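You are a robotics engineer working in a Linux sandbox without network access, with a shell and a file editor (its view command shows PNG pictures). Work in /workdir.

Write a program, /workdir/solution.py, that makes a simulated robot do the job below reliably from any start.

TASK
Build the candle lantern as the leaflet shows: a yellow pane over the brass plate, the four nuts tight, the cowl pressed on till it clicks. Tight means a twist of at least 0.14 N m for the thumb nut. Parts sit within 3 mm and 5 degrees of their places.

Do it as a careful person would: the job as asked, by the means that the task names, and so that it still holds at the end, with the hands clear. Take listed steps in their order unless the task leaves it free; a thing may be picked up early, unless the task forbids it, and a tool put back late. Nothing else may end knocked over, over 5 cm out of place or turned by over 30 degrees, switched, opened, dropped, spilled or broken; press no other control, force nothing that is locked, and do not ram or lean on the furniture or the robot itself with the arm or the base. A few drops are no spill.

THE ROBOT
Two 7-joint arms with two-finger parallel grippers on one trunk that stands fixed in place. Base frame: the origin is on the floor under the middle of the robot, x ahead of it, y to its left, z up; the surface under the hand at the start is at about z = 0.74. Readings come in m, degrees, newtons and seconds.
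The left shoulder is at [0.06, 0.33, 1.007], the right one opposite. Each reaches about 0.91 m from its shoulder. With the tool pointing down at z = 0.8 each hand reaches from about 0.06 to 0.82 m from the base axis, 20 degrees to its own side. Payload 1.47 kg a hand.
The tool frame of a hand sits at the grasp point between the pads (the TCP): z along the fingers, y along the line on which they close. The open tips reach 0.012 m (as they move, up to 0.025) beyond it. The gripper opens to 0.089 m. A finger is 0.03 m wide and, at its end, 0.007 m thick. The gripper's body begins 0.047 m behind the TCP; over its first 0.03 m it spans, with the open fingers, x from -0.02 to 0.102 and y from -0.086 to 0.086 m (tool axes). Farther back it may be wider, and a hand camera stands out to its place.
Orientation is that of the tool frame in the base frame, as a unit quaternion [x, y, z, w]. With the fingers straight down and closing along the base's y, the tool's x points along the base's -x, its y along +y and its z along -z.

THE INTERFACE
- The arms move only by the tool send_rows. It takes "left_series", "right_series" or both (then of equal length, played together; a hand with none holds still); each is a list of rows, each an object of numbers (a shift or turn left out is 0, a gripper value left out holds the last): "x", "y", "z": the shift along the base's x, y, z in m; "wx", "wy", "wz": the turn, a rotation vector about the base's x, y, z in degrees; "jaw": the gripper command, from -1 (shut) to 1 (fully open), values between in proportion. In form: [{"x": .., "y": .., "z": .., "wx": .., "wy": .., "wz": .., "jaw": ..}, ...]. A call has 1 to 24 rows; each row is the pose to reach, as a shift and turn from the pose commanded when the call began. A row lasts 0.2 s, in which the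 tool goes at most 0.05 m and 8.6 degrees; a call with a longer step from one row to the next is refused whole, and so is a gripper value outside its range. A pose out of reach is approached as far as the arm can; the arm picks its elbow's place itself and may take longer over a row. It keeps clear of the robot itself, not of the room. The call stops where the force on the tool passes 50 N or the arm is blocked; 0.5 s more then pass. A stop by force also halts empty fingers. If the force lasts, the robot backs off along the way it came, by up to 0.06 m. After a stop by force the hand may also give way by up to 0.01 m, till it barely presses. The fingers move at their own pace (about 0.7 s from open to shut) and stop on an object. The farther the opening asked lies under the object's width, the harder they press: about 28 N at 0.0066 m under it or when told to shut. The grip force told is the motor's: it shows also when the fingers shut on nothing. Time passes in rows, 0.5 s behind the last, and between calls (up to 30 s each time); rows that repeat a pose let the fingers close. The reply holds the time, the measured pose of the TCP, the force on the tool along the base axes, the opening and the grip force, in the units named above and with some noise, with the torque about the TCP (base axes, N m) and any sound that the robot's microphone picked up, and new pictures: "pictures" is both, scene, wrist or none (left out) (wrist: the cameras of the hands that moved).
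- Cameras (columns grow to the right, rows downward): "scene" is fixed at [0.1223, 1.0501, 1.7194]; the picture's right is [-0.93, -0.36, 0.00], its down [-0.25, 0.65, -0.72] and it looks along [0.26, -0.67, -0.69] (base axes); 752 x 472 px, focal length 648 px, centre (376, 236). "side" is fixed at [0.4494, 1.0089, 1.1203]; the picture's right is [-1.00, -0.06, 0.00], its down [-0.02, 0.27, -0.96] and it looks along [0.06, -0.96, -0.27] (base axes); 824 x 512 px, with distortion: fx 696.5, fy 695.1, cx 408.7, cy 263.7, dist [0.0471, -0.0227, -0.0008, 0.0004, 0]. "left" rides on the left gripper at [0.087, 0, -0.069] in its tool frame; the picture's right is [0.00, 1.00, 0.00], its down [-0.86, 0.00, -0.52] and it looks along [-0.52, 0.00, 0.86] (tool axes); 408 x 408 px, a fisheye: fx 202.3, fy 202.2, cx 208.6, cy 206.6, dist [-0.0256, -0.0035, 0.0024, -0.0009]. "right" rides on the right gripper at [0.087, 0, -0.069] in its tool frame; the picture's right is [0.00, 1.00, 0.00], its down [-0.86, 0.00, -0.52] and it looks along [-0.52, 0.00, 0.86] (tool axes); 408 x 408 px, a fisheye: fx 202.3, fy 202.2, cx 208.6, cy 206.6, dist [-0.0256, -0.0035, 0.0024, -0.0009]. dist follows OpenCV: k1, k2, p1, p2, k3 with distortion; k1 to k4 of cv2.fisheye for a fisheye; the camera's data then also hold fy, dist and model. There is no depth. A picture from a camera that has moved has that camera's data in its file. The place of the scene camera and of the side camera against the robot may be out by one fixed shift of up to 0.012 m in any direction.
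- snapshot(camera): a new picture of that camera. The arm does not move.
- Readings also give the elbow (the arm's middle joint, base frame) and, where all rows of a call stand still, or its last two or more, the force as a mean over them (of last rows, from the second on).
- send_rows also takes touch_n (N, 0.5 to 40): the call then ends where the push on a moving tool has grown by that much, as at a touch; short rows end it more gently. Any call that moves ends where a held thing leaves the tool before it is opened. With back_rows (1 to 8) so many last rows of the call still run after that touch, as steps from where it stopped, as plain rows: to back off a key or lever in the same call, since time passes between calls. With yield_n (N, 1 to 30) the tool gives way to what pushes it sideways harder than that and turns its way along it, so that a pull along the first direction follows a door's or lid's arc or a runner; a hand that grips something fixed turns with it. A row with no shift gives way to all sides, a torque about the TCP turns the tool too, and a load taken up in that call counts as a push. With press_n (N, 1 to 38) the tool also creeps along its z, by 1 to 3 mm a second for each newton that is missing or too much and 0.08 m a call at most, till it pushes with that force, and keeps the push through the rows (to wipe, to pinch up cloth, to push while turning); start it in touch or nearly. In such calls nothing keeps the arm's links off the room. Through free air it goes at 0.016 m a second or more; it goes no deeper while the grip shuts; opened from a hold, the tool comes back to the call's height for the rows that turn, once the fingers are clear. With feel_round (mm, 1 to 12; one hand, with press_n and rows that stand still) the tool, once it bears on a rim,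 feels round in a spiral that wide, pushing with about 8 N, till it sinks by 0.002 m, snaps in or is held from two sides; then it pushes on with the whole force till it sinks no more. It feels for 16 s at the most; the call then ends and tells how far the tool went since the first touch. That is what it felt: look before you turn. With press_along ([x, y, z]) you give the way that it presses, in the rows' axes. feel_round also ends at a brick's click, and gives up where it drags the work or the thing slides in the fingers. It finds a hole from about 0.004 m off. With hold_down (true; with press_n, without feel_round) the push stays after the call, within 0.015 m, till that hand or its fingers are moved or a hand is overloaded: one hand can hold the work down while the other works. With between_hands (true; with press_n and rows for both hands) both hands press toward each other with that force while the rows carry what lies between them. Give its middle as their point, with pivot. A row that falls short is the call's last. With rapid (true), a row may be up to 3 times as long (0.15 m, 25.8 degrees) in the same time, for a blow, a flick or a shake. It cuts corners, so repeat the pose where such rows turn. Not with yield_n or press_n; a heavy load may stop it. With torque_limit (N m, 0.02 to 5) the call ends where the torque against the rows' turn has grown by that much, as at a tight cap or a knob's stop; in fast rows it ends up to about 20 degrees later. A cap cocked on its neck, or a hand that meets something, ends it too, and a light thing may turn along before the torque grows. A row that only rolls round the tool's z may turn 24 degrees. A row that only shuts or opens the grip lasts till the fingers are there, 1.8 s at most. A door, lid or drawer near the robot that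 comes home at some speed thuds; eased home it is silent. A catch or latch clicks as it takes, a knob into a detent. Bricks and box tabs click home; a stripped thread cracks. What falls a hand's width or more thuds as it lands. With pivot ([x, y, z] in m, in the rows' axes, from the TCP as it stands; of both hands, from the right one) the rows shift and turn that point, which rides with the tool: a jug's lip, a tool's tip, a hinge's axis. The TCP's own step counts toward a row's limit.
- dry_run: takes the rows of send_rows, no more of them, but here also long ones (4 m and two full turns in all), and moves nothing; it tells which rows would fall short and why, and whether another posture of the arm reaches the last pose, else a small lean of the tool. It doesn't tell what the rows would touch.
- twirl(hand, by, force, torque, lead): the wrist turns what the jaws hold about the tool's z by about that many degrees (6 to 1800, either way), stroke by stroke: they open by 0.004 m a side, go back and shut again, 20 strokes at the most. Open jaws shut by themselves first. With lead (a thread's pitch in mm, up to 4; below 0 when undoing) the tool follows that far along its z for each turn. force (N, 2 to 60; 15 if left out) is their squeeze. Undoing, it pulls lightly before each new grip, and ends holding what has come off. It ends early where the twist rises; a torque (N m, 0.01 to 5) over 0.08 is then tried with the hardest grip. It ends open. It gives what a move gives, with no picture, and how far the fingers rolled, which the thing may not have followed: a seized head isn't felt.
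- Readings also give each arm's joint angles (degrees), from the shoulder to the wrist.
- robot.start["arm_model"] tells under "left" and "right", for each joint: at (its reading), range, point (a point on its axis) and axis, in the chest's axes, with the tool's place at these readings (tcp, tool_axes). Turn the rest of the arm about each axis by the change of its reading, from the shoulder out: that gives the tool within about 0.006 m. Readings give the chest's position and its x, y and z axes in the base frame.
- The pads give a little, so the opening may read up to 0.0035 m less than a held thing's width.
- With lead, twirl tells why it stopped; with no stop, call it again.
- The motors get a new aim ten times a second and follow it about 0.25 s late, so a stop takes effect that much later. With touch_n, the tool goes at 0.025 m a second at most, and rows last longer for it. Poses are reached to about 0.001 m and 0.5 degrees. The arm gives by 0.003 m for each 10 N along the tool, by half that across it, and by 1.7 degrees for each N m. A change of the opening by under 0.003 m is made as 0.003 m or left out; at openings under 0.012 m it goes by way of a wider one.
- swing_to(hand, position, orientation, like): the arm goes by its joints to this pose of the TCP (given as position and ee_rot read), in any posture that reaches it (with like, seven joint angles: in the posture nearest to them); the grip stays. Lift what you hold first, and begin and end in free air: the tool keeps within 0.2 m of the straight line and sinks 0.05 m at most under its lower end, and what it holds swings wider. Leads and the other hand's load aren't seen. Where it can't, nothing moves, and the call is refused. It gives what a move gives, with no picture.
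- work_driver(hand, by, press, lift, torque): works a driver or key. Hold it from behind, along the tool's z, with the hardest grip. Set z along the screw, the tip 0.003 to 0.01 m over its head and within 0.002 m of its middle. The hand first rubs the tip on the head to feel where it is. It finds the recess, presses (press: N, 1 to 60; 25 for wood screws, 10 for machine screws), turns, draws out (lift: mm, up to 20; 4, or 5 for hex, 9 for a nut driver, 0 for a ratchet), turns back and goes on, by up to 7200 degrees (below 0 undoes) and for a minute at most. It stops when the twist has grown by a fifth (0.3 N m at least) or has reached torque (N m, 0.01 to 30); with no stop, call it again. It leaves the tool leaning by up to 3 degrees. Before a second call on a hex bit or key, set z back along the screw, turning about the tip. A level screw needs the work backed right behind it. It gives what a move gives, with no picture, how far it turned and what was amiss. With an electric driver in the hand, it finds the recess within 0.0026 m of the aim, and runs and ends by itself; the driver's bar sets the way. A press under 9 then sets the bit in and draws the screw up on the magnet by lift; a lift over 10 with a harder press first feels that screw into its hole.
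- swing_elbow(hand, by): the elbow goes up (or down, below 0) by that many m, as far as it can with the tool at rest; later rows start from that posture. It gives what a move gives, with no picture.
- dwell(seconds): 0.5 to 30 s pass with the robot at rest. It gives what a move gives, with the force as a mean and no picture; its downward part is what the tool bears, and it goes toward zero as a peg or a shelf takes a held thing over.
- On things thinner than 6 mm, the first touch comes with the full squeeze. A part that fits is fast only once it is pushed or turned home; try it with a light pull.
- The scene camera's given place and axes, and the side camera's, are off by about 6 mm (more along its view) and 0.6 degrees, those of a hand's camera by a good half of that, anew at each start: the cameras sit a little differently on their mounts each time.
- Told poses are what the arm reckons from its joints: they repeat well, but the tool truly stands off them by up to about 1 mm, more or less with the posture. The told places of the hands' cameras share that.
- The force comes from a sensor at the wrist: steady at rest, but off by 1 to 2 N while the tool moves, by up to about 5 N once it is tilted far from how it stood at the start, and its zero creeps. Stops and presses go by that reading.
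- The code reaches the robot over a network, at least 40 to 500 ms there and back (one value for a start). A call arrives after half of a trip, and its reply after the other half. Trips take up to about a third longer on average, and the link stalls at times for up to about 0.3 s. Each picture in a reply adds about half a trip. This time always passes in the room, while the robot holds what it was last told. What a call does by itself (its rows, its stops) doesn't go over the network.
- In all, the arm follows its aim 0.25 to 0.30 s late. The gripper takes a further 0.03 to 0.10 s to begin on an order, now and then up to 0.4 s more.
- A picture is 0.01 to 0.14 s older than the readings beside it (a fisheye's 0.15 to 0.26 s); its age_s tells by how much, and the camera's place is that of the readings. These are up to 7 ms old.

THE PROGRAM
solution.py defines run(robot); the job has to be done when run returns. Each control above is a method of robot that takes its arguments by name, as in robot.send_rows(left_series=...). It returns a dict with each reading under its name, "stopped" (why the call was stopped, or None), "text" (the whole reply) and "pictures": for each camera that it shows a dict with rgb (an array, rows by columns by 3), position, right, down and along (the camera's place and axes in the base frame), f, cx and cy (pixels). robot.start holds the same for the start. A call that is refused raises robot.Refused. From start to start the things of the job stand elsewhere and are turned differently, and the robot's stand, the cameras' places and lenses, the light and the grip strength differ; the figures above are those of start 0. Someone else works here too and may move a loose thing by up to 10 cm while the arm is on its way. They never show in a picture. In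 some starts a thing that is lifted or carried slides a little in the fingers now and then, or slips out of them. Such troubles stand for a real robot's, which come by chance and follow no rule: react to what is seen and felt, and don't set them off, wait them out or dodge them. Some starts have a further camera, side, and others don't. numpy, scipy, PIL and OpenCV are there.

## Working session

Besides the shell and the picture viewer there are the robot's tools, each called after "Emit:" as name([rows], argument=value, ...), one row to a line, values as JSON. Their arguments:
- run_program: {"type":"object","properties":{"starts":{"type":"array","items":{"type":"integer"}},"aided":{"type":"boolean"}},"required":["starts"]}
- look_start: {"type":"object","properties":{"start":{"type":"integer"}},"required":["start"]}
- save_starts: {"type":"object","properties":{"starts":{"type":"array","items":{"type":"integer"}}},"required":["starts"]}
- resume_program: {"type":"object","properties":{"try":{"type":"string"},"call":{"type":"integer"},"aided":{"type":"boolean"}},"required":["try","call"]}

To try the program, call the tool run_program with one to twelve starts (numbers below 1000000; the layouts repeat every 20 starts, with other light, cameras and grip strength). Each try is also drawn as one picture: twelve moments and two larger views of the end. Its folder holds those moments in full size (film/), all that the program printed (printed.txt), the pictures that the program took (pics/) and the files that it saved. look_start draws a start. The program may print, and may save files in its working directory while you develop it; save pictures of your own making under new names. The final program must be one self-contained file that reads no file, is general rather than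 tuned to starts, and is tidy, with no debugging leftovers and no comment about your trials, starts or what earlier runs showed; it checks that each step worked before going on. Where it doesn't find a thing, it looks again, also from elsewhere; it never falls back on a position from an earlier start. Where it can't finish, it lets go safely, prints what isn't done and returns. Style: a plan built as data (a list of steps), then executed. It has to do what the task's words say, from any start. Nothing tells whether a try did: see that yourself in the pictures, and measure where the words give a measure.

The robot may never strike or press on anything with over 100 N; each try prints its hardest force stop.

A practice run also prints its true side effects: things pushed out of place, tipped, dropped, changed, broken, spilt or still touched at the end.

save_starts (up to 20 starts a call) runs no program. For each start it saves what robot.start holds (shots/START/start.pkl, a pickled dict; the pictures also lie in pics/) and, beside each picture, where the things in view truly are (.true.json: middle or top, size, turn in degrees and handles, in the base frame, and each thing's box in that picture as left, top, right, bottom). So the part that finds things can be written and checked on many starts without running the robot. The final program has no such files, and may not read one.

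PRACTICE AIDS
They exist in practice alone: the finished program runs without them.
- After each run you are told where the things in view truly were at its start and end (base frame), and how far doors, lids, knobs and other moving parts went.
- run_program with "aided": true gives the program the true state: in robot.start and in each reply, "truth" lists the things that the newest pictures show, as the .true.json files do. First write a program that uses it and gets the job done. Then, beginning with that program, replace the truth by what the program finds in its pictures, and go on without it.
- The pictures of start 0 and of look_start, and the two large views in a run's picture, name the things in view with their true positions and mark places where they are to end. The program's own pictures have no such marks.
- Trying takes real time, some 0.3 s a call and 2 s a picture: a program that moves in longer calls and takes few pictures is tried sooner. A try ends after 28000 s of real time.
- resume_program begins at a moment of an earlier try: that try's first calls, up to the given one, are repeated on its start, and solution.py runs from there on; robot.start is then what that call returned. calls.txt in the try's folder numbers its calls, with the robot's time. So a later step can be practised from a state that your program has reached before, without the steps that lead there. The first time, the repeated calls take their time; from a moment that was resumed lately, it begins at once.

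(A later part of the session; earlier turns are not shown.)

```bash
cd /workdir; cat src/e_hunt.py src/f_hand.py
```

```text
# ---------------------------------------------------------------------------
# Finding a part that has fallen, whichever way it lies
# ---------------------------------------------------------------------------

ALIKE = [(WOOD, HOLE, COPPER), (BRASS, YELLOW, THREAD), (GREY, TIN), (BLACK, HOLE), (WAX,), (TEAL,)]


class Clues:
    """How much each pixel of a view speaks for a missing part, given the things that are known."""

    def __init__(self, view, colour, scene, table):
        size = view.rgb.shape[1::-1]
        pixels = np.mgrid[0.5:size[0]:2, 0.5:size[1]:2].T
        rays = view.rays(pixels)
        depth, material, _ = (layer.reshape(rays.shape[:2]) for layer in cast(scene, view.eye, rays.reshape(-1, 3)))
        spots = view.eye[:2] + rays[..., :2] * (TABLE_HEIGHT - view.eye[2]) / np.minimum(rays[..., 2:], -1e-3)
        beyond = ~np.all((spots > table[0]) & (spots < table[1]), -1) & np.isinf(depth)
        alike = [PAPER, *(other for group in ALIKE if colour in group for other in group)]
        explained = cv2.resize(ndimage.binary_dilation(np.isin(material, alike) | beyond).astype(np.float32), size)
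        tone = view.tone(colour)
        self.view, self.gain = view, view.clear * (tone * (1.0 - 0.9 * explained) - (1.0 - tone) * (0.4 + 0.6 * view.tone(TABLE)))
        self.depth = cv2.resize(np.minimum(depth, 9.0).astype(np.float32), size, interpolation=cv2.INTER_NEAREST)

    def at(self, points):
        """The gain at points (rows by columns by 3), which is 0 where they are hidden."""
        pixels = self.view.project(points)
        free = np.linalg.norm(points - self.view.eye, axis=-1) < self.view.colours(pixels, self.depth, cv2.INTER_NEAREST) + 2 * MM
        return self.view.colours(pixels, self.gain, cv2.INTER_LINEAR) * free


def outline_scores(clues, kind, rotations, centres):
    """For each pose of the part, the gain that its picture takes in."""
    points, normals = kind.shape.surface
    points, normals = (points - kind.centre) @ rotations.transpose(0, 2, 1) + centres[:, None], normals @ rotations.transpose(0, 2, 1)
    total = 0.0
    for clue in clues:
        rays = clue.view.eye - points
        total += (clue.at(points) * np.maximum((normals * rays).sum(-1), 0.0) / np.linalg.norm(rays, axis=-1) ** 3).mean(1)
    return total


def rough_poses(clues, kind, area):
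    """Poses that suit the clues, the best first: a random search that keeps one for each direction of the part's axis."""
    (x0, y0), (x1, y1) = area
    cells = np.moveaxis(np.mgrid[x0:x1:2 * CELL, y0:y1:2 * CELL, TABLE_HEIGHT + CELL:TABLE_HEIGHT + 0.15:2 * CELL], 0, -1)
    cells = cells.reshape(len(cells), -1, 3)
    odds = np.maximum(sum(clue.at(cells) for clue in clues).ravel(), 0.0) ** 6 + 1e-12
    random, points = np.random.default_rng(0), kind.shape.surface[0] - kind.centre
    rotations = Rotation.random(2000, random).as_matrix()
    centres = random.choice(cells.reshape(-1, 3), 2000, p=odds / odds.sum()) - (rotations @ random.choice(points, 2000)[..., None])[..., 0]
    corners, radius = kind.shape.corners() - kind.centre, np.linalg.norm(points, axis=1).max()
    for size in np.geomspace(0.4, 0.03, 24):
        centres[:, 2] = np.maximum(centres[:, 2], TABLE_HEIGHT - (rotations[:, 2] @ corners.T).min(1))
        scores = outline_scores(clues, kind, rotations, centres)
        order = np.argsort(-scores)
        best = order[np.sort(np.unique(np.round(1.4 * rotations[order, :, 2]) @ [1, 3, 9], return_index=True)[1])]
        found = [(scores[i], compose(rotations[i], centres[i]) @ pose(*-kind.centre)) for i in best]
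        parents = np.r_[best, np.repeat(best, 8), np.repeat(best[:8], 24)]
        steps = random.normal(0, size, (len(parents), 6)) * (random.random((len(parents), 6)) < 0.5)
        steps[:len(best)] = 0
        rotations = Rotation.from_rotvec(steps[:, 3:]).as_matrix() @ rotations[parents]
        centres = centres[parents] + 0.5 * radius * steps[:, :3]
    return found


def laid(kind, place, scene):
    """The nearest pose in which the part lies square on what is under it."""
    centre, up = apply(place, kind.centre), place[2, :3]
    across = unit(up * [1, 1, 0]) if not kind.period else np.eye(3)[np.abs(up[:2]).argmax()] * np.sign(up)
    axis = UP * np.sign(up[2]) if abs(up[2]) > 0.7 else across
    place = place @ compose(Rotation.align_vectors([up], [axis])[0].as_matrix(), 0.0)
    place = shifted(place, *(centre - apply(place, kind.centre)))
    floor = max(TABLE_HEIGHT, centre[2] - cast(scene, centre, -UP[None])[0][0])
    return shifted(place, z=floor - apply(place, kind.shape.corners())[:, 2].min())


def hunt(views, kind, known, area, table, hints=()):
    """The part of this kind that best explains what the known things do not, with a rating from 0 to 1."""
    scene = scene_of(known)
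    clues = [Clues(view, kind.colour, scene, table) for view in views]
    poses = rough_poses(clues, kind, area)
    best, centre, yaw = max(poses[0][0], 1.0), apply(poses[0][1], kind.centre), yaw_of(poses[0][1])
    leaning = [*hints, *(place for score, place in poses[:8] if score > 0.6 * best)]
    square = [laid(kind, place, scene) for place in [*leaning, downward(*centre, yaw) @ pose(*-kind.centre)]]
    found = []
    for starts, odds in ((leaning, 0.9), (square, 0.96), ([pose(*centre[:2], TABLE_HEIGHT + kind.stand, yaw)], 1.0)):
        for part in (Part(kind, place) for place in starts):
            part.expect(3 * MM, 8) if starts is leaning else part.rest(3 * MM, 10)
            part.views = best_views(views, part, 6)
            fit([(view, [part]) for view in part.views], (), scene, (4.0, 2.5, 1.5, 1.0))
            share = outline_scores(clues, kind, part.value[None, :3, :3], part.middle[None])[0] / best
            part.rating = odds * part.support * np.clip(share, 0.0, 1.0) ** 0.4
            found.append(part)
    part = max(found, key=lambda part: part.rating)
    part.value = min((part.value @ flip for flip in kind.flips), key=tilt_of)
    if not kind.period and 10 < tilt_of(part.value) < 170:      # its x axis is to point up
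        part.value = part.value @ pose(yaw=math.degrees(math.atan2(part.value[2, 1], part.value[2, 0])))
    dbg("NOTE hunt", part, "tilt", round(tilt_of(part.value)), round(part.rating, 2), round(best, 1), cover(part.views, part, scene))
    return part

# ---------------------------------------------------------------------------
# A hand: its moves, its fingers and its camera
# ---------------------------------------------------------------------------

OPEN, TOUCH = 0.089, 3.5
WRIST_HEIGHT, WRIST_OFFSET = 0.247, 0.076
EASY_REACH, FULL_REACH, NEAR_REACH = 0.625, 0.643, 0.17
ROLL_LIMIT = 155.0
MOUNT = pose(0.0867, 0, -0.069) @ turn([0, -31.14, 0]) @ pose(yaw=90)


def jaw_for(width):
    return min(1.0, 2 * width / OPEN - 1)


class Trouble(Exception):
    """A step did not work; it may be tried again."""


class Lost(Trouble):
    """A part is not where it was thought to be; spot is where to look for it first."""

    def __init__(self, message, part=None, spot=None):
        super().__init__(message)
        self.part, self.spot = part, part.middle if part and spot is None else spot


class OutOfReach(Trouble):
    """The arm falls short of a pose."""


class Hand:
    def __init__(self, robot, name):
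        self.robot, self.name = robot, name
        self.side = 1 if name == "left" else -1
        start = robot.start
        self.shoulder = np.add(start["chest position"], start["arm_model"][name]["point"][0])
        self.mount = Unknown(MOUNT, 4 * MM, 0.4)
        self.held, self.span, self.heard = None, 0.0, ""       # span is the width of what it holds
        self.read(start)

    def read(self, reply):
        def reading(key):
            return reply[f"{self.name}_{key}"]

        self.tool = compose(Rotation.from_quat(reading("ee_rot")).as_matrix(), reading("position"))
        self.aim = self.tool
        self.gap, self.joints, self.elbow = reading("finger_gap"), reading("joint angles"), np.array(reading("elbow"))
        self.force, self.torque = np.array(reading("contact_force")), np.array(reading("wrist_torque"))
        self.reply, self.stopped = reply, reply["stopped"]
        self.heard += str(reply.get("heard", ""))
        if reply.get("heard"): dbg("heard", reply["heard"])
        if self.held and (self.gap < 0.5 * self.span or "left the tool" in (self.stopped or "")):
            dbg("DROP", self.held.kind.name, self.gap, self.tool[:3, 3])
            part, self.held = self.held, None
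            raise Lost(f"the {part.kind.name} slipped out of the fingers", part, self.tool[:3, 3])

    @property
    def wrist(self):
        """The last joint's angle, which grows as the hand turns anticlockwise."""
        return self.side * self.joints[6]

    def look(self):
        picture = self.robot.snapshot(camera=self.name)["pictures"][self.name]
        axes = Rotation.from_matrix(np.c_[picture["right"], picture["down"], picture["along"]]).as_matrix()
        self.tool = compose(axes @ MOUNT[:3, :3].T, self.tool[:3, 3])
        load = [(self.held.shape, self.tool @ self.held.value)] if self.held else []
        return View(picture, self.tool, self.mount, self.gap, load)

    def hanging(self, tool=None):
        """How far the fingertips or what they hold reach below the TCP."""
        up = (self.tool if tool is None else tool)[2, :3]
        points = gripper_shape(0.02).corners()
        if self.held:
            points = np.vstack([points, apply(self.held.value, self.held.shape.corners())])
        return -(points @ up).min()

    def bearing(self, tool):
        return math.degrees(math.atan2(tool[1, 3] - self.shoulder[1], tool[0, 3] - self.shoulder[0]))

    def roll(self, tool):
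        """The last joint's angle from the middle of its range, with the arm in one upright plane."""
        return wrap(yaw_of(tool) - self.bearing(tool) + 180.0)

    def stretch(self, tool):
        """The distance from the shoulder to the wrist."""
        flange = tool[:3, 3] - WRIST_HEIGHT * tool[:3, 2] - self.shoulder
        outward = flange - tool[:3, 2] * (flange @ tool[:3, 2])
        return float(np.linalg.norm(flange - WRIST_OFFSET * unit(outward)))

    def reaches(self, tool, limit=FULL_REACH):
        return tool[0, 3] > NEAR_REACH and self.stretch(tool) < limit and abs(self.roll(tool)) < ROLL_LIMIT

    def send(self, path, jaw=None, **options):
        """One call through the poses of path. Rows count from the commanded pose, so that is kept track of."""
        rows = []
        for goal in path:
            row = dict(zip(("x", "y", "z", "wx", "wy", "wz"), np.concatenate(difference(goal, self.aim)).tolist()))
            rows.append(row if jaw is None else dict(row, jaw=jaw))
        self.read(self.robot.send_rows(**{self.name + "_series": rows}, **options))
        goal = at_height(path[-1], self.tool[2, 3]) if self.stopped and "touch_n" in options else path[-1]
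        shift, rotation = difference(self.tool, goal)
        if "press_n" not in options and np.linalg.norm(shift) < 2 * MM and np.linalg.norm(rotation) < 1.0:
            self.aim = compose(turn(0.15 * rotation)[:3, :3] @ goal[:3, :3], goal[:3, 3] + 0.15 * shift)

    def line(self, start, goal, pace):
        """Poses from start to goal, turning the way that keeps the last joint off its ends."""
        begin = self.bearing(start) - 180.0 + self.wrist + wrap(self.roll(start) - self.wrist)
        end = self.bearing(goal) - 180.0 + self.roll(goal)
        if abs(wrap(end - begin)) < 3.0:
            end = begin + wrap(end - begin)
        first, last = (pose(yaw=-yaw) @ compose(tool[:3, :3], 0.0) for yaw, tool in ((begin, start), (end, goal)))
        lean, shift = difference(last, first)[1], goal[:3, 3] - start[:3, 3]
        count = max(1, math.ceil(max(np.linalg.norm(shift) / pace, math.hypot(end - begin, *lean) / 8.0)))
        return [pose(*(start[:3, 3] + share * shift), begin + share * (end - begin)) @ turn(share * lean) @ first
                for share in np.arange(1, count + 1) / count]

    def move(self, goal, pace=0.04, jaw=None, aloft=False):
        """Go straight to goal through free air and come to rest there; aloft says that there is room all round."""
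        for _ in range(10):
            path = self.line(self.aim, goal, pace)
            self.send(path[:12] + path[-1:] * (len(path) <= 12), jaw)
            if self.stopped:
                raise Trouble(f"the {self.name} hand was stopped: {self.stopped}")
            if len(path) > 4:
                self.mend_posture(aloft)
            shift, rotation = difference(goal, self.tool)
            if np.linalg.norm(shift) < 2.5 * MM and np.linalg.norm(rotation) < 1.2:
                return
        raise OutOfReach(f"the {self.name} hand does not get to {np.round(goal[:3, 3], 3)}")

    def swing(self, goal):
        """Go to goal by the joints if there is a way, ending with the elbow up."""
        posture = [-self.side * self.bearing(goal), 5.0, 0.0, 110.0, 0.0, 65.0, self.side * self.roll(goal)]
        orientation = Rotation.from_matrix(goal[:3, :3]).as_quat().tolist()
        with contextlib.suppress(self.robot.Refused):
            self.read(self.robot.swing_to(hand=self.name, position=goal[:3, 3].tolist(), orientation=orientation, like=posture))

    def mend_posture(self, aloft):
        """Bring the elbow back up when it has wandered to one side, and the upper arm back when it has rolled round."""
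        aside = pose(yaw=self.bearing(self.tool))[:3, 1] @ (self.elbow - self.shoulder)
        if abs(aside) > 0.06 and abs(self.joints[2]) < 75:
            with contextlib.suppress(self.robot.Refused):
                self.read(self.robot.swing_elbow(hand=self.name, by=0.2))
        if aloft and abs(self.joints[2]) > 40 and lean_of(self.aim) < 30:
            before = self.joints
            self.send([shifted(self.aim, z=0.03)] * 2)
            self.swing(self.aim)
            dbg("unwound", self.name, np.round(before), np.round(self.joints), self.tool[:3, 3], self.stopped)

    def open(self, width=OPEN):
        self.send([self.aim], jaw=jaw_for(width))

    def shut(self):
        self.send([self.aim] * 2, jaw=-1.0)

    def twist(self, angle, pace, **options):
        """Roll about the tool's axis, clockwise as seen from behind."""
        count = max(1, math.ceil(abs(angle) / pace))
        self.send([self.aim @ pose(yaw=angle * row / count) for row in range(1, count + 1)], **options)

    def feel(self, radius):
        """Press lightly and feel round for a hole; returns how far the hand sank from the first touch."""
        self.send([self.aim] * 2, press_n=5, feel_round=radius / MM)
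        dbg("felt", say(self.reply))
        return -self.reply.get(f"the {self.name} tool went since the first touch", [0, 0, 0])[2]

    def settle(self, goal, points):
        """Come to rest at goal so that points of the tool frame are well over where they belong.

        Each approach ends with another small error, so it is repeated until the error is small enough.
        """
        for attempt in range(16):
            misses = (apply(self.tool, points) - apply(goal, points))[:, :2]
            if np.linalg.norm(misses, axis=1).max() < (0.25 + 0.025 * attempt) * MM:
                break
            twisted = (np.linalg.norm(misses - misses.mean(0), axis=1).max() > 0.2 * MM
                       or np.linalg.norm(difference(goal, self.tool)[1]) > 0.45)
            centred = goal[:3, 3] + (goal[:3, :3] - self.tool[:3, :3]) @ points.mean(0)
            aim = goal if twisted else compose(self.aim[:3, :3], centred)
            self.send([shifted(aim, z=0.01) @ pose(yaw=2.0 * twisted), aim, aim])
        dbg("settled", attempt, np.linalg.norm(misses, axis=1).max() * 1000, difference(goal, self.tool)[1])

    def creep(self, path, touch):
        """Follow the path until a touch."""
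        for first in range(0, len(path), 23):
            self.send(path[first:first + 23] + path[-1:] * (len(path) <= first + 23), touch_n=touch)
            if self.stopped:
                return

    def advance(self, goal, pace):
        """Go to goal along the fingers, until a touch; returns by how much the hand falls short."""
        self.creep(self.line(self.aim, goal, pace), TOUCH)
        return (inverse(self.tool) @ goal)[2, 3]

    def lower(self, legs, touch):
        """Go straight down until a touch; legs lists (height of the TCP to reach, length of a row)."""
        heights = [self.aim[2, 3]]
        for height, pace in legs:
            if height < heights[-1]:
                heights += list(np.linspace(heights[-1], height, math.ceil((heights[-1] - height) / pace) + 1)[1:])
        self.creep([at_height(self.aim, height) for height in heights[1:] or heights], touch)
```

```bash
cd /workdir; cat src/g_bench.py src/i_plan.py dev/harness.py
```

```text
# ---------------------------------------------------------------------------
# The bench: what is where, moving over it, and looking
# ---------------------------------------------------------------------------

PARK = (0.28, 0.5, 1.05)
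SURVEY = {"left": [(0.36, 0.44, -45), (0.54, 0.42, -135), (0.54, 0.20, 135), (0.36, 0.24, 45)],
          "right": [(0.36, -0.38, 45), (0.54, -0.36, 135), (0.54, -0.14, -135), (0.36, -0.12, -45)]}
SURVEY_HEIGHT = 1.0
KIT = (BASE, FRAME, HOOD, CANDLE, POST, TEAL_PANE, YELLOW_PANE, DISH, COWL, NUT)


def area_around(point, radius):
    return np.maximum(point[:2] - radius, SEARCH_AREA[0]), np.minimum(point[:2] + radius, SEARCH_AREA[1])


class Bench:
    def __init__(self, robot):
        self.robot = robot
        self.hands = [Hand(robot, "left"), Hand(robot, "right")]
        self.parts, self.base = [], None
        self.table = SEARCH_AREA
        self.field = None       # an outline round the kit as it was laid out

    def standing(self, *without):
        return [part for part in self.parts if not part.held and part not in without]

    def lantern(self):
        return [part for part in self.parts if part.seat is not None]

    def loose(self, *kinds):
        return [part for part in self.standing() if part.kind in kinds and part.seat is None]

    def scene(self, *without):
        return scene_of(self.standing(*without))

    # Moving

    def clearance(self, tool, gap, *without):
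        """The room between the gripper and the table or the things on it, up to 30 mm."""
        gripper = gripper_shape(gap)
        corners = apply(tool, gripper.corners())
        room = [0.03, 20 * (corners[:, 2].min() - TABLE_HEIGHT)]
        for part in self.standing(*without):
            if min(room) < 0:
                break
            if part.kind is LEAFLET:
                room.append(part.shape.distance(apply(inverse(part.value), corners)).min() - 8 * MM)
            elif apart(part.value, tool) < 0.35:
                local = apply(inverse(tool) @ part.value, part.cloud)
                room.append(gripper.distance(local[np.hypot(local[:, 0], local[:, 1]) < 0.14]).min(initial=1.0))
                if corners[:, 2].min() < part.top and room[-1] < 0.07:
                    room.append(part.shape.distance(apply(inverse(part.value), corners)).min())
        return min(room)

    def travel_height(self, below=0.025):
        """The height of the TCP at which what hangs this far below it clears everything."""
        tops = [part.top for part in self.standing() if part.kind is not LEAFLET]
        return max(tops + [TABLE_HEIGHT + 0.1]) + 0.03 + below

    def cost(self, hand, tool, gap, below, *without):
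        """How awkward it is to come down to this pose, at the last along the fingers; infinite if it cannot be done."""
        near = drawn_back(tool, 0.05)
        above = at_height(near, max(tool[2, 3], self.travel_height(below)))
        if not (hand.reaches(tool) and hand.reaches(above)):
            return math.inf
        room = math.inf
        for stage in (tool, near, above):
            room = min(room, self.clearance(stage, gap, *without))
            if room < 0.6 * MM:
                return math.inf
        roll = abs(hand.roll(tool)) / 120
        return 0.01 / room + 0.2 * roll + roll ** 4 + max(0.0, hand.stretch(above) - 0.6) / 0.02 + lean_of(tool) / 10

    def other(self, hand):
        return self.hands[hand is self.hands[0]]

    def rise(self, hand):
        height = self.travel_height(hand.hanging())
        if hand.tool[2, 3] < height - 3 * MM:
            hand.move(at_height(hand.aim, height))

    def travel(self, hand, goal, jaw=None):
        """Bring the hand to where it is over goal and clear of everything, with the other hand out of the way."""
        self.park(self.other(hand))
        self.cross(hand, at_height(goal, max(self.travel_height(hand.hanging(goal)), goal[2, 3])), jaw)

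    def cross(self, hand, goal, jaw=None):
        """Go over everything to goal. A hand that leans far is only turned while upright, or its wrist would flip."""
        self.rise(hand)
        if lean_of(hand.aim) > 30 and abs(wrap(yaw_of(goal) - yaw_of(hand.aim))) > 10:
            hand.move(unleaned(hand.aim))
        if lean_of(goal) > 30 and abs(wrap(yaw_of(goal) - yaw_of(hand.aim))) > 10:
            hand.move(unleaned(goal), jaw=jaw, aloft=True)
        hand.move(goal, jaw=jaw, aloft=True)

    def park(self, hand):
        goal = downward(PARK[0], hand.side * PARK[1], PARK[2], 180)
        if apart(hand.tool, goal) > 0.02:
            self.cross(hand, goal)

    # Looking

    def survey(self):
        """Pictures of the whole table, from both hands."""
        views = []
        for hand in self.hands:
            for x, y, yaw in SURVEY[hand.name]:
                self.travel(hand, downward(x, y, SURVEY_HEIGHT, yaw), jaw=1.0)
                views.append(hand.look())
        return views

    def look_from(self, spot, bearing, distance):
        """A picture of spot from this side of it, as a list that is empty if no hand gets there."""
        eye = spot[:2] + distance * pose(yaw=bearing)[:2, 0]
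        hands = [hand for hand in self.hands if hand.held] or sorted(self.hands, key=lambda hand: math.dist(hand.tool[:2, 3], eye))
        for hand, swivel in itertools.product(hands, (0, 35, -35)):
            tool = downward(*eye, self.travel_height(hand.hanging()), bearing + 180 + swivel) @ pose(-MOUNT[0, 3])
            if hand.reaches(tool, EASY_REACH) and math.dist(tool[:2, 3], hand.shoulder[:2]) > 0.2 and self.clearance(tool, OPEN) > 0.02:
                self.travel(hand, tool, None if hand.held else 1.0)
                return [hand.look()]
        return []

    def look_around(self, spot, distance=0.14, first=180):
        return [view for bearing in SIDES for view in self.look_from(spot, first + bearing, distance)]

    def refine(self, views, parts, extra=(), reaches=(5.0, 3.0, 1.5, 1.0)):
        unknowns = [view.slack for view in views] + list(extra)
        fit([(view, parts) for view in views], unknowns, self.scene(*parts), reaches)

    def find_kit(self):
        """Find every part, and with their help how the cameras sit on the hands."""
        for hand in reversed(self.hands):
            hand.swing(downward(0.36, hand.side * 0.44, PARK[2], 180))
        views, mounts = self.survey(), [hand.mount for hand in self.hands]
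        self.parts = find_leaflet(views)
        large = []
        for kind in KIT[:4]:
            likely = (Part(kind, place) for _, place in candidates(views, kind, TABLE_HEIGHT, SEARCH_AREA))
            large += itertools.islice((part for part in likely if not part.overlaps(self.parts + large)), 1)
        for part in large:
            part.rest(4 * MM, 5)
        self.refine(views, large, mounts, (8.0, 6.0, 4.0, 2.5, 1.5))
        self.find_missing(views)
        for part in self.loose(*KIT):
            part.rest(4 * MM, 5)
        self.refine(views, self.loose(*KIT), mounts, (3.0, 1.5, 1.0))
        dbg("mounts", *[offset_from(MOUNT, mount.value) * S6 for mount in mounts])
        self.parts, self.table = find_leaflet(views) + self.loose(*KIT), find_table(views)
        for bearing in (180, 270, 0, 90):
            if self.missing():
                views = views + [view for y in (0.4, 0.05, -0.3) for view in self.look_from(np.array([0.46, y]), bearing, 0.12)]
                self.find_missing(views)
        if self.missing():
            raise Trouble("not found: " + ", ".join(kind.name for kind in self.missing()))
        self.place_racks()
        corners = np.vstack([apply(part.value, part.shape.corners()) for part in self.parts if part.kind is not LEAFLET])
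        self.field = cv2.convexHull(corners[:, :2].astype(np.float32))
        for post in self.loose(POST):
            self.find_grooves(views, post)

    def missing(self):
        """The kind of each part that is not accounted for."""
        return [kind for kind in KIT for _ in range(kind.count - sum(part.kind is kind for part in self.parts))]

    def find_missing(self, views):
        for kind in dict.fromkeys(self.missing()):
            self.parts += recognise(views, kind, self.standing(), self.missing().count(kind))

    def place_racks(self):
        """The racks are under the posts and the panes."""
        for rack, kinds, across in ((POST_RACK, (POST,), 0), (PANE_RACK, PANES, 90)):
            spots = np.array([part.value[:2, 3] for part in self.loose(*kinds)])
            along = np.linalg.svd(spots - spots.mean(0))[2][0]
            yaw = math.degrees(math.atan2(along[1], along[0])) + across
            self.parts.append(Part(rack, pose(*spots.mean(0), TABLE_HEIGHT, yaw)))

    def find_grooves(self, views, post):
        """Turn the post's frame to where the pictures show its grooves; returns how clearly they do."""
        scores = groove_scores(views, post, self.scene(post))
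        post.value = post.value @ pose(yaw=SIDES[scores.argmax()])
        dbg("grooves", scores)
        return np.diff(np.sort(scores))[-1]

    def find_plate(self, views):
        """Turn the base's frame so that the brass plate is on its -y side, or opposite, which serves as well."""
        tried = set()
        while True:
            scores = plate_scores(views, self.base, self.scene(self.base))
            on_x, on_y = scores[::2].max(), scores[1::2].max()
            dbg("plate", scores * 100)
            if abs(on_x - on_y) > 0.02 and (max(on_x, on_y) > 0.015 or min(on_x, on_y) < -0.015):
                break
            if len(tried) == 4:
                raise Trouble("the brass plate is not to be seen")
            side = max(set(range(4)) - tried, key=lambda side: scores[side])
            tried.add(side)
            views = views + self.look_from(self.base.middle, yaw_of(self.base.value) + SIDES[side], HALF + 0.14)
        if on_x > on_y:
            self.move_lantern(self.base.value @ pose(yaw=90))

    def move_lantern(self, place):
        for part in self.lantern():
            part.value = place @ part.seat

    def sight_lantern(self, views):
        """Follow the lantern as a whole, then let each of its parts settle; returns whether it is there."""
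        parts, back = self.lantern(), inverse(self.base.value)
        shape = Shape()
        for part in parts:
            shape.add(part.shape, back @ part.value)
        level = pose(*self.base.value[:2, 3], TABLE_HEIGHT, yaw_of(self.base.value))
        whole = Body(shape, level, (3 * MM, 3 * MM, 0.2 * MM), (*LEVEL, 3))
        others, slacks = self.scene(*parts) + views[-1].load, [view.slack for view in views]
        fit([(view, [whole]) for view in views], slacks, others, (6.0, 4.0, 2.5, 1.5))
        if whole.support < 0.5:
            dbg("LANTERN LOST", whole)
            return False
        for part in parts:
            part.value = whole.value @ part.seat
            play, tilt, twist = (0.05, 0.02, 0.05) if part is self.base else (0.5, 0.35, 1.5) if part.kind is POST else (0.7, 0.05, 0.7)
            part.expect(np.array([play, play, 0.3]) * MM, (tilt, tilt, twist))
        fit([(view, parts) for view in views], slacks, others, (2.0, 1.5, 1.0))
        dbg("lantern", self.base, round(whole.support, 2))
        return True

    def seek_lantern(self):
        """Find the lantern again after it has been moved."""
        slab = next((part for part in self.lantern() if part.kind is FRAME), self.base)
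        for distance in (0.14, 0.22):
            old, views = self.base.value, self.look_around(self.base.middle, distance)
            area = area_around(self.base.middle, distance + 0.1)
            for _, place in candidates(views, slab.kind, TABLE_HEIGHT + slab.seat[2, 3], area)[:4]:
                yaw = yaw_of(old) + wrap(yaw_of(place) - yaw_of(old), 90)
                self.move_lantern(pose(*place[:2, 3], TABLE_HEIGHT, yaw))
                if self.sight_lantern(views):
                    return
            self.move_lantern(old)
        raise Trouble("the lantern is not to be found")

    def review(self, views, area):
        """Bring what is known about the things in the area up to date, and forget those that are no longer there."""
        def shown(part):
            return np.all((area[0] < part.middle[:2]) & (part.middle[:2] < area[1])) and len(best_views(views, part)) > 1

        if self.base and shown(self.base) and not self.sight_lantern(views):
            self.seek_lantern()
        for part in filter(shown, self.loose(*KIT)):
            if polish(views, part, self.scene(part), 3 * MM) < LIKELY or part.support < 0.4:
                dbg("gone", part)
                self.parts.remove(part)

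    def seek(self, spot):
        """Look round spot, and then over the whole table, until every part is accounted for."""
        for area in ([] if spot is None else [area_around(spot, 0.2)]) + [self.table]:
            views = self.survey() if area is self.table else self.look_around(spot)
            self.review(views, area)
            for kind in self.missing():
                part = hunt(views, kind, self.standing(), area, self.table)
                if part.rating > 0.1:
                    closer = part.views[:4] + self.look_around(part.middle, 0.11, 135)
                    part = hunt(closer, kind, self.standing(), area_around(part.middle, 0.1), self.table, [part.value])
                    self.parts += [part] if part.rating > 0.38 else []
            for post in self.loose(POST):
                self.find_grooves(post.views, post)
            if not self.missing():
                return


# ---------------------------------------------------------------------------
# The plan
# ---------------------------------------------------------------------------

RECESS, POCKET = 13 * MM, 13 * MM
POST_TOP = POCKET + POST_LENGTH
FRAME_TOP = POST_TOP + FRAME_THICKNESS
HOOD_FOOT = FRAME_TOP - 6.5 * MM
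COWL_FOOT = HOOD_FOOT + 41 * MM


@dataclass
class Step:
    name: str
    action: object
    arguments: tuple = ()


def make_plan():
    """The leaflet's steps, in the frame of a base whose brass plate is on its -y side."""
    def fit_in(name, *seat):
        return Step(name, Builder.install, (Seat(*seat),))

    plan = [Step("find the parts", Builder.find_kit),
            Step("have the base within reach and find its brass plate", Builder.bring_base),
            fit_in("the dish into the recess", DISH, pose(z=RECESS), PLATE_TOP),
            fit_in("the candle into the dish", CANDLE, pose(z=RECESS + 3 * MM), RECESS + 16 * MM, DISH)]
    for i, (x, y) in enumerate(CORNERS):
        plan.append(fit_in(f"post {i + 1} over its rod", POST, pose(x, y, POCKET, 180 + 90 * i), ROD_TOP))
    for i, (kind, yaw) in enumerate([(YELLOW_PANE, 0), (YELLOW_PANE, 180), (TEAL_PANE, 90), (TEAL_PANE, 270)]):
        plan.append(fit_in(f"{kind.name} {i % 2 + 1} into its grooves", kind, pose(yaw=yaw) @ pose(0, -ROD, PLATE_TOP), POST_TOP, POST))
    plan.append(fit_in("the frame over the rods", FRAME, pose(z=POST_TOP), ROD_TOP))
    for i, (x, y) in enumerate(CORNERS[::2] + CORNERS[1::2]):
        plan.append(fit_in(f"nut {i + 1} onto its rod", NUT, pose(x, y, FRAME_TOP), ROD_TOP, BASE, 5 * MM))
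        plan.append(Step(f"nut {i + 1} tight", Builder.tighten, plan[-1].arguments))
    plan.append(fit_in("the hood into the frame", HOOD, pose(z=HOOD_FOOT), FRAME_TOP, FRAME))
    plan.append(fit_in("the cowl onto the chimney", COWL, pose(z=COWL_FOOT), HOOD_FOOT + 50 * MM, HOOD, 1.5 * MM, 25.0))
    plan.append(Step("the cowl clicked home", Builder.click, plan[-1].arguments))
    return plan


def run(robot):
    builder, plan, done = Builder(robot), make_plan(), 0
    try:
        if STATE:
            restore(builder, STATE); done = STATE["step"]
        for step in plan[done:]:
            keep(builder, done)
            builder.carry_out(step)
            done += 1
    except (Trouble, robot.Refused) as trouble:
        print(f"Stopped, as {trouble}. Not done: " + "; ".join(step.name for step in plan[done:done + 1]))
    for hand in builder.hands:
        builder.park(hand)

import pickle as _pk, time as _tm, traceback as _tb
S6=np.array([1e3,1e3,1e3,57.3,57.3,57.3])
_LOG=[]
def _fmt(a):
    if isinstance(a,Body):
        return f"[{getattr(getattr(a,'kind',None),'name','')} {(a.value[:3,3]*1000).round(2)} yaw {yaw_of(a.value):.2f} n {(a.value[:2,2]*57.3).round(2)} sup {a.support:.2f}/{a.count}]"
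    if isinstance(a,float): return f"{a:.4g}"
    return str(a)
def dbg(*a): _LOG.append(f"{REC.n if REC else 0}: "+" ".join(_fmt(x) for x in a))
def say(r): return [l for l in r['text'].split('\n') if not l.startswith(('left_','right_','chest','t:')) and 'joints allow' not in l]
_STATES={}
def keep(b,i):
    _STATES[i]=dict(call=REC.n,parts=[(p.kind.name,p.value,p.seat) for p in b.parts],table=b.table,field=b.field,hands=[(h.mount.value,h.aim) for h in b.hands],start={k:REC.start[k] for k in('arm_model','chest position')})
    dbg('KEEP',i)
def restore(b,st):
    K={k.name:k for k in globals().values() if isinstance(k,Kind)}
    b.parts=[]; b.table=st['table']; b.field=st['field']
    for n,v,seat in st['parts']: p=Part(K[n],v); p.seat=seat; b.parts.append(p)
    b.base=next((p for p in b.parts if p.kind is BASE and p.seat is not None),None)
    for h,(m,aim,*_) in zip(b.hands,st['hands']): h.mount.value=m; h.aim=aim
class _Rec:
    def __init__(s,r): s.r=r; s.start=r.start; s.Refused=r.Refused; s.log=[('start',{},r.start)]; s.n=0
    def __getattr__(s,k):
        f=getattr(s.r,k)
        def g(**kw):
            s.n+=1
            try: r=f(**kw)
            except s.Refused as e:
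                s.log.append((k,kw,('refused',str(e)))); raise
            s.log.append((k,kw,r)); return r
        return g
_run=run
STATE=None
REC=None
def run(robot):
    global REC
    np.set_printoptions(suppress=True,precision=2,linewidth=200)
    REC=_Rec(robot); t=_tm.time()
    if STATE: REC.start={**STATE['start'],**REC.start}; REC.n=STATE['call']; REC.log=[('start',{},REC.start)]*(REC.n+1)
    try: _run(REC)
    except Exception: print(_tb.format_exc()[-700:])
    finally:
        _pk.dump(REC.log,open('log.pkl','wb')); _pk.dump(_STATES,open('states.pkl','wb')); open('dbg.txt','w').write("\n".join(_LOG)+"\n"); print('SLID',sum('SLID' in l for l in _LOG),'hops',sum('lowered' in l for l in _LOG),'calls',REC.n,'real',round(_tm.time()-t),'cpu',round(_tm.process_time()))
```

```bash
cd /workdir; sed -n 1,330p src/h_builder.py
```

```text
# ---------------------------------------------------------------------------
# Handling the parts
# ---------------------------------------------------------------------------

ROUND_HOPS = [(0, 0, 0)] + [(x, y, 0) for x, y in polygon(1.1, sides=6)[[3, 2, 4, 1, 5, 0]]]
PANE_HOPS = [(0, 0, 0), (0, 0.7, 0), (0, -0.7, 0), (0, 0, 1), (0, 0, -1), (2, 0, 0), (-2, 0, 0)]
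MEETING = np.array([0.43, -0.1, 0.98])      # where one hand gives a part to the other
STROKE = 150.0          # how far the wrist rolls to either side of its middle
PITCH = 0.8 * MM
TWIST = 0.145           # N m: a nut that holds this much at rest is tight
HOLD = 7.0              # N: the push that keeps the lantern from turning with a nut


@dataclass
class Seat:
    """Where a part belongs, in the base's frame."""
    kind: Kind
    place: np.ndarray
    entry: float            # the height of its foot where it first meets the lantern
    host: Kind = BASE       # the sort of part that takes it
    proud: float = 0.0      # how far above its place it comes to rest if it is only set on
    push: float = 0.0       # the force that clicks it home from there

    def places(self):
        return [self.place @ pose(yaw=yaw) for yaw in np.arange(0, 360, self.kind.period or 30)]


@dataclass
class Way:
    """How a part gets from where it is to a place."""
    cost: float
    hand: Hand = None
    grip: Grip = None
    index: int = 0


class Builder(Bench):
    def __init__(self, robot):
        super().__init__(robot)
        self.barred = []    # a hand and a pose, for each grip that has failed

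    # Choosing

    def reach_cost(self, hand, part, grip, *without):
        tool = part.value @ grip.place
        if lean_of(tool) > MOST_LEAN or any(other is hand and np.allclose(tool[:3, :3], barred[:3, :3], atol=0.15)
                                            and math.dist(tool[:3, 3], barred[:3, 3]) < 8 * MM for other, barred in self.barred):
            return math.inf
        return grip.doubt + self.cost(hand, tool, grip.width + grip.room, max(0.025, grip.place[2, 3]), part, *without)

    def ways(self, part, places, leans=(0,)):
        """The best way to take the part to one of places."""
        best = Way(math.inf)
        for hand in self.hands:
            placing = {}
            for grip in (grip for lean in leans for grip in part.kind.grips(lean)):
                cost = self.reach_cost(hand, part, grip)
                for index, tool in enumerate(place @ grip.place for place in places if cost < best.cost):
                    key = (np.round(tool, 4) + 0.0).tobytes()
                    if key not in placing:
                        placing[key] = self.cost(hand, tool, grip.width + 10 * MM, grip.place[2, 3], part)
                    if cost + placing[key] < best.cost:
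                        best = Way(cost + placing[key], hand, grip, index)
        return best

    def any_way(self, part, grips, *without):
        """The best of these ways to take hold of a part, however it lies; its frame is flipped to suit."""
        best, values = Way(math.inf), [part.value @ flip for flip in part.kind.flips]
        for grip, index, hand in itertools.product([*part.kind.grips(), *grips], range(len(values)), self.hands):
            part.value = values[index]
            if grip.doubt + lean_of(part.value @ grip.place) / 10 < best.cost:
                best = min(best, Way(self.reach_cost(hand, part, grip, *without), hand, grip, index), key=lambda way: way.cost)
        part.value = values[best.index]
        return best

    def free_spots(self, part, radius, near):
        """Places on the table for the part, those with the most room and nearest to near first."""
        spots = [spot for spot in np.mgrid[0.28:0.69:0.015, -0.3:0.46:0.015].reshape(2, -1).T
                 if cv2.pointPolygonTest(self.field, tuple(spot), True) > radius]
        things = np.vstack([apply(other.value, other.cloud[other.cloud[:, 2] < 0.1][::3])[:, :2] for other in self.standing(part)])
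        room = np.array([np.linalg.norm(things - spot, axis=1).min() for spot in spots]) - radius
        rating = np.minimum(room, 0.06) - 0.05 * np.linalg.norm(spots - near[:2], axis=1)
        return [pose(*spots[i], TABLE_HEIGHT) for i in np.argsort(-rating) if room[i] > 0.012]

    def occupant(self, seat):
        return next((part for part in self.lantern() if part.kind is seat.kind and apart(part.seat, seat.place) < 5 * MM), None)

    # Picking up and putting down

    def sight(self, views, part, spread):
        """Fit the part to pictures taken on the way to it."""
        if part.seat is not None:
            if not self.sight_lantern(views):
                raise Lost("the lantern is not where it was", spot=part.middle)
            return
        before = part.middle
        part.rest(spread, spread / MM, 0.5 * MM)
        self.refine(views, [part], reaches=(7.0, 4.0, 2.5, 1.5, 1.0))
        share = cover(views[-1:], part, self.scene(part))
        dbg("sight", part, round(share, 2), (part.middle - before) * 1000)
        if not (part.support > 0.4 and share > 0.1 and part.support + share > 0.9):
            raise Lost(f"the {part.kind.name} is not where it was", part, before)

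    def look_beside(self, hand, tool, distance, jaw=None):
        """A picture from over this pose of the tool, but to one side, so that the fingers do not hide what is there."""
        tools = [at_height(unleaned(tool), self.travel_height()) @ pose(0, side * distance) for side in (1, -1)]
        self.travel(hand, min(tools, key=lambda tool: (not hand.reaches(tool), self.clearance(tool, OPEN) < 0.01, hand.stretch(tool))), jaw)
        return hand.look()

    def reach_for(self, hand, part, grip):
        """Bring the open fingers round the part, looking twice on the way."""
        flat = part.kind in PANES and grip.width < 5 * MM       # the camera will see it edge on
        depth = tip_reach(grip.width) - apply(inverse(grip.place), part.shape.corners())[:, 2].min()

        def short_of_it(distance):
            return drawn_back(part.value @ grip.place, distance)

        views = [self.look_beside(hand, short_of_it(0.0), 0.1 if flat else 0.04, jaw_for(grip.width + grip.room))]
        self.sight(views, part, 4 * MM)
        self.travel(hand, short_of_it(depth + 0.02))
        hand.lower([(short_of_it(depth + 0.02)[2, 3], 0.01)], TOUCH)
        views.append(hand.look())
        self.sight(views, part, MM if flat else 2 * MM)
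        if part.kind is POST and not part.astray:
            before = part.value
            self.find_grooves(part.views + views, part)
            if not np.allclose(part.value, before):
                raise Trouble("the post's grooves face another way")
        hand.move(short_of_it(depth + 0.012), 0.01)
        if hand.advance(short_of_it(0.0), 0.01) > 2.5 * MM:
            hand.move(short_of_it(depth + 0.012), 0.01)
            raise Lost(f"the fingers met something on the way to the {part.kind.name}", part)

    def grasp(self, hand, part, grip):
        hand.shut()
        dbg("shut", hand.gap, hand.force)
        if abs(hand.gap + 0.5 * MM - grip.width) > min(3 * MM, 0.5 * grip.width):
            hand.open(grip.width + grip.room)
            raise Lost(f"the {part.kind.name} is not between the fingers", part, hand.tool[:3, 3])

    def take(self, hand, part, grip, place):
        """Shut the fingers on the part, which is at place; the pads centre it and square it up."""
        self.grasp(hand, part, grip)
        off = offset_from(hand.tool, place @ grip.place) * [1, 0, 1, 0, 1, 0]
        part.grasp = part.value = nudged(np.eye(4), off) @ inverse(grip.place)
        part.held, hand.held, hand.span = True, part, grip.width

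    def pick(self, way, part):
        hand, tool, astray = way.hand, part.value @ way.grip.place, part.astray
        try:
            self.reach_for(hand, part, way.grip)
            self.take(hand, part, way.grip, part.value)
        except Trouble as trouble:
            if astray or isinstance(trouble, OutOfReach):
                self.barred.append((hand, tool))
            raise
        dbg("LIFT", part.kind.name, hand.reply["t"], hand.tool[:3, 3])
        hand.move(drawn_back(hand.aim, 0.02), 0.007)
        self.rise(hand)

    def release(self, hand):
        part = hand.held
        part.value, part.held, hand.held = hand.tool @ part.value, False, None
        hand.open(hand.span + 10 * MM)

    def put_down(self, hand, goal):
        """Set the held part on the table, where it stands if the tool is at goal and it has not slid."""
        part = hand.held
        self.travel(hand, goal)
        hand.lower([(goal[2, 3] + 0.025, 0.01), (goal[2, 3] - 8 * MM, 1.5 * MM)], TOUCH)
        dbg("put down, short", (hand.tool[2, 3] - goal[2, 3]) * 1000)
        if not hand.stopped or hand.tool[2, 3] - goal[2, 3] > 0.04:
            raise Trouble(f"the {part.kind.name} does not come down on the table")
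        self.release(hand)
        part.value = goal @ part.grasp
        if hand.span < 4 * MM:      # a pane on its edge is steadied till the fingers are off it
            hand.open(hand.span + 3 * MM)
            dbg("NOTE steadied", hand.gap * 1000, hand.force)
            hand.move(drawn_back(hand.aim, 0.05), 0.007)
        self.rise(hand)
        self.seek(part.middle)

    def set_aside(self, hand):
        """Stand the held part on a free spot; if the grip does not allow that, lay it there."""
        part = hand.held
        place = np.eye(4) if can_stand(inverse(part.grasp), hand.span) else laid(part.kind, FLIP @ part.grasp, [])
        tool, points = place @ inverse(part.grasp), apply(place, part.cloud)
        lowest = min(points[:, 2].min(), apply(tool, gripper_shape(hand.span + 0.02).corners())[:, 2].min() - 0.2 * MM)
        tool, points = shifted(tool, *-points.mean(0)[:2], -lowest), points - points.mean(0)
        for spot in self.free_spots(part, 0.85 * np.hypot(*points[:, :2].T).max(), hand.tool[:3, 3]):
            goals = [spot @ pose(yaw=yaw) @ tool for yaw in range(0, 360, 30)]
            costs = [self.cost(hand, goal, hand.span + 0.02, tool[2, 3]) for goal in goals]
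            if min(costs) < 4 + lean_of(tool) / 10:
                return self.put_down(hand, goals[np.argmin(costs)])
        raise Trouble(f"there is no room for the {part.kind.name}")

    def relay(self, part, suits, turns):
        """Set the part down elsewhere on the table, at a spot that suits what is to follow."""
        for spot in self.free_spots(part, 0.85 * np.hypot(*part.cloud[:, :2].T).max(), part.middle):
            places = [spot @ pose(yaw=yaw_of(part.value) + yaw) for yaw in turns]
            if suits(places[0]):
                way = self.ways(part, places)
                if way.cost > 4:
                    way = self.ways(part, places, (0, 12, -12, 24, -24))
                if way.hand:
                    dbg("RELAY", part.kind.name, way.hand.name, way.cost, lean_of(way.grip.place), spot[:2, 3])
                    self.pick(way, part)
                    return self.put_down(way.hand, places[way.index] @ inverse(part.grasp))
        if not self.retrieve(part):
            raise Trouble(f"the {part.kind.name} cannot be brought within reach")

    # Putting a fallen part back on its feet

    def hand_over(self, giver):
        """Give a part that is held by its side or its foot to the other hand, which takes it from its top."""
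        part, kind, taker = giver.held, giver.held.kind, self.other(giver)
        lean = 90 if tilt_of(part.value) < 45 else 45

        def leaned(hand, yaw):
            return turn([-hand.side * lean, 0, 0]) @ downward(0, 0, 0, hand.side * yaw)

        tool, part.value = next((leaned(giver, yaw), part.value @ flip) for yaw in (90, 180, -90) for flip in kind.flips
                                if (leaned(giver, yaw) @ part.value @ flip)[:3, 2] @ leaned(taker, 0)[:3, 2] < -0.9
                                and inverse(part.value @ flip)[2, 3] < kind.centre[2] + 3 * MM)
        self.travel(giver, shifted(tool, *(MEETING - apply(tool @ part.value, UP * kind.waist))))
        place, camera = giver.tool @ part.value, leaned(taker, 90 if lean == 90 else -90)[:3, 0] + [0.05, 0, 0]
        grip = max(kind.grips(above=kind.waist + 1.2 * MM), key=lambda grip: (place @ grip.place)[:3, 0] @ camera)
        goal, empty = place @ grip.place, taker
        self.cross(taker, drawn_back(goal, 0.12), jaw_for(grip.width + 8 * MM))
        try:
            taker.move(drawn_back(goal, kind.height - kind.waist + 0.01), 0.02)
            taker.advance(drawn_back(goal, 6 * MM), 5 * MM)
            short = taker.advance(goal, MM)
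            dbg("NOTE over", kind.name, short * 1000, taker.force, bool(taker.stopped))
            if taker.stopped:
                taker.send([drawn_back(taker.aim, MM)] * 2)
            self.take(taker, part, grip, place)
            giver.held, empty = None, giver
            giver.open(giver.span + 10 * MM)
        finally:
            empty.move(drawn_back(empty.aim, 0.12), 0.02)
            self.park(empty)
        return taker

    def pulls(self, part):
        """Shifts along the table by which the part gains room and at most brushes past things, the best first."""
        own, middle = apply(part.value, part.cloud), part.middle
        things = np.vstack([apply(other.value, other.cloud) for other in self.standing(part)])
        things = things[np.linalg.norm(things - middle, axis=1) < 0.28]
        higher, low = things[:, 2] > own[:, 2:] + 2 * MM, things[:, 2] < TABLE_HEIGHT + 0.04

        def room(spot):
            free = (np.linalg.norm(things[:, :2] - spot[:2], axis=1) + 0.04 * low).min(initial=0.11)
            return min(free, 0.08 + cv2.pointPolygonTest(self.field, tuple(spot[:2]), True))

        gains = []
        for along, across in (pose(yaw=heading)[:3, :2].T for heading in ROUND):
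            ahead, aside = (things @ axis - (own @ axis)[:, None] for axis in (along, across))
            met = np.where(higher & (ahead > 0) & (np.abs(aside) < 2 * MM), ahead, np.inf).min(0)
            squarely = 1 - np.abs(aside.max(0) + aside.min(0)) / np.ptp(own @ across)
            for length in np.arange(0.02, 0.17, 0.02):
                gain = room(middle + length * along) - room(middle) - 0.1 * length - 0.08 * squarely[met < length].max(initial=0)
                if gain > -0.03:
                    there = Part(part.kind, shifted(part.value, *(length * along)))
                    gains.append((gain + 0.3 / max(6.0, self.any_way(there, part.kind.odd_grips, part).cost), length * along))
        return [shift for gain, shift in sorted(gains, key=lambda pair: -pair[0]) if gain > 0]

    def drag(self, part):
        """Pull a part into the open with the shut fingertips pressing on it; returns whether there was a way to."""
        points, normals = part.shape.surface
        tops = apply(part.value, 0.7 * points + 0.3 * (part.kind.centre + normals * ((points - part.kind.centre) * normals).sum(1)[:, None]))
        tops = tops[normals @ part.value[2, :3] > 0.6][:16]
        tools = [downward(*top, yaw) @ turn([0, lean, 0]) @ pose(0.015 * np.sign(lean), 0, -tip_reach(0.0))
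                 for top in tops for yaw in range(0, 360, 30) for lean in (0, 20, -20, 35, -35)]
        ways = [(self.cost(hand, tool, 0.0, 0.025, part) + 100 * math.dist(apply(tool, UP * tip_reach(0.0)), part.middle), hand, tool)
                for tool in tools for hand in self.hands]
        ways = sorted((way for way in ways if way[0] < math.inf), key=lambda way: way[0])[:60]
        shifts = self.pulls(part)[:16]
        for shift, (_, hand, tool) in itertools.product(shifts + [0.4 * shift for shift in shifts], ways):
            path = [shifted(tool, *(share * shift)) for share in np.linspace(-0.15, 1, 24).clip(0)]
            if hand.reaches(path[-1]) and all(self.clearance(stage, 0.0, part) > 2 * MM for stage in path[:2:-2]):
                dbg("NOTE drag", part, hand.name, shift * 1000, round(lean_of(tool)))
                self.travel(hand, drawn_back(tool, 0.03), jaw=-1.0)
                hand.lower([(drawn_back(tool, 0.03)[2, 3], 0.01)], TOUCH)
                push = max(0.0, hand.force[2]) + 5.0
                if not hand.stopped and hand.advance(drawn_back(tool, -3 * MM), 2 * MM) < 0.012:
                    hand.send([stage @ inverse(tool) @ hand.aim for stage in path], press_n=push, press_along=[0, 0, -1])
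                dbg("NOTE dragged", hand.force, (hand.tool[:3, 3] - tool[:3, 3]) * 1000)
                self.rise(hand)
                self.parts.remove(part)
                self.seek(part.middle + shift)
                return True
        return False

    def retrieve(self, part):
        """Get the part into the open, and onto its feet if the grip allows; returns whether there was a way to."""
        way = self.any_way(part, [*part.kind.odd_grips, *part.kind.pinches])
        if not way.hand:
            return self.drag(part)
        dbg("NOTE retrieve", part, way.cost, way.hand.name, "odd" if way.grip in part.kind.odd_grips else "", round(tilt_of(way.grip.place)), round(lean_of(part.value @ way.grip.place)))
        self.pick(way, part)
        self.set_aside(self.hand_over(way.hand) if way.grip in part.kind.odd_grips else way.hand)
        return True

    def tidy(self):
        """Stand the parts that have fallen over, or onto something, on the table again; the highest first."""
        for _ in range(8):
            fallen = sorted((part for part in self.loose(*KIT) if part.astray), key=lambda part: -part.middle[2])
            if not any(self.retrieve(part) for part in fallen):
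                return

    # Fitting a part to the lantern

    def sight_held(self, view, part):
        """Find the part between the fingers, where it may have slid down."""
        others, down = self.scene(), -view.tool[2, :3]
        slides = np.arange(-12, (part.kind.height - part.kind.tips) / MM, 1.5) * MM
        places = [shifted(part.grasp, *(slide * down)) for slide in slides]
        pixels = pixels_over(view, np.vstack([apply(view.tool @ place, part.shape.corners()) for place in places]), (24, 140))
        edges, tones = [], []
        for part.value in places:
            edges.append(likeness(view, part, others))
            tones.append(tones_on(view, part, others, pixels))
        scores = np.array(edges) + 20 * np.array([(tone - 0.5).sum() for tone in tones]) / (len(tones[np.abs(slides).argmin()]) + 20)
        beside = np.pad(scores, 2, "edge")      # the ends of a part make a sharp peak, its sides do not
        best = int(np.argmax(scores - 0.8 * np.maximum(beside[:-4], beside[4:]) - 0.5 * (np.abs(slides) > 2 * MM) - 20 * np.abs(slides)))
        slid = abs(slides[best]) > 2 * MM
        part.value = places[best] if slid else part.grasp
```

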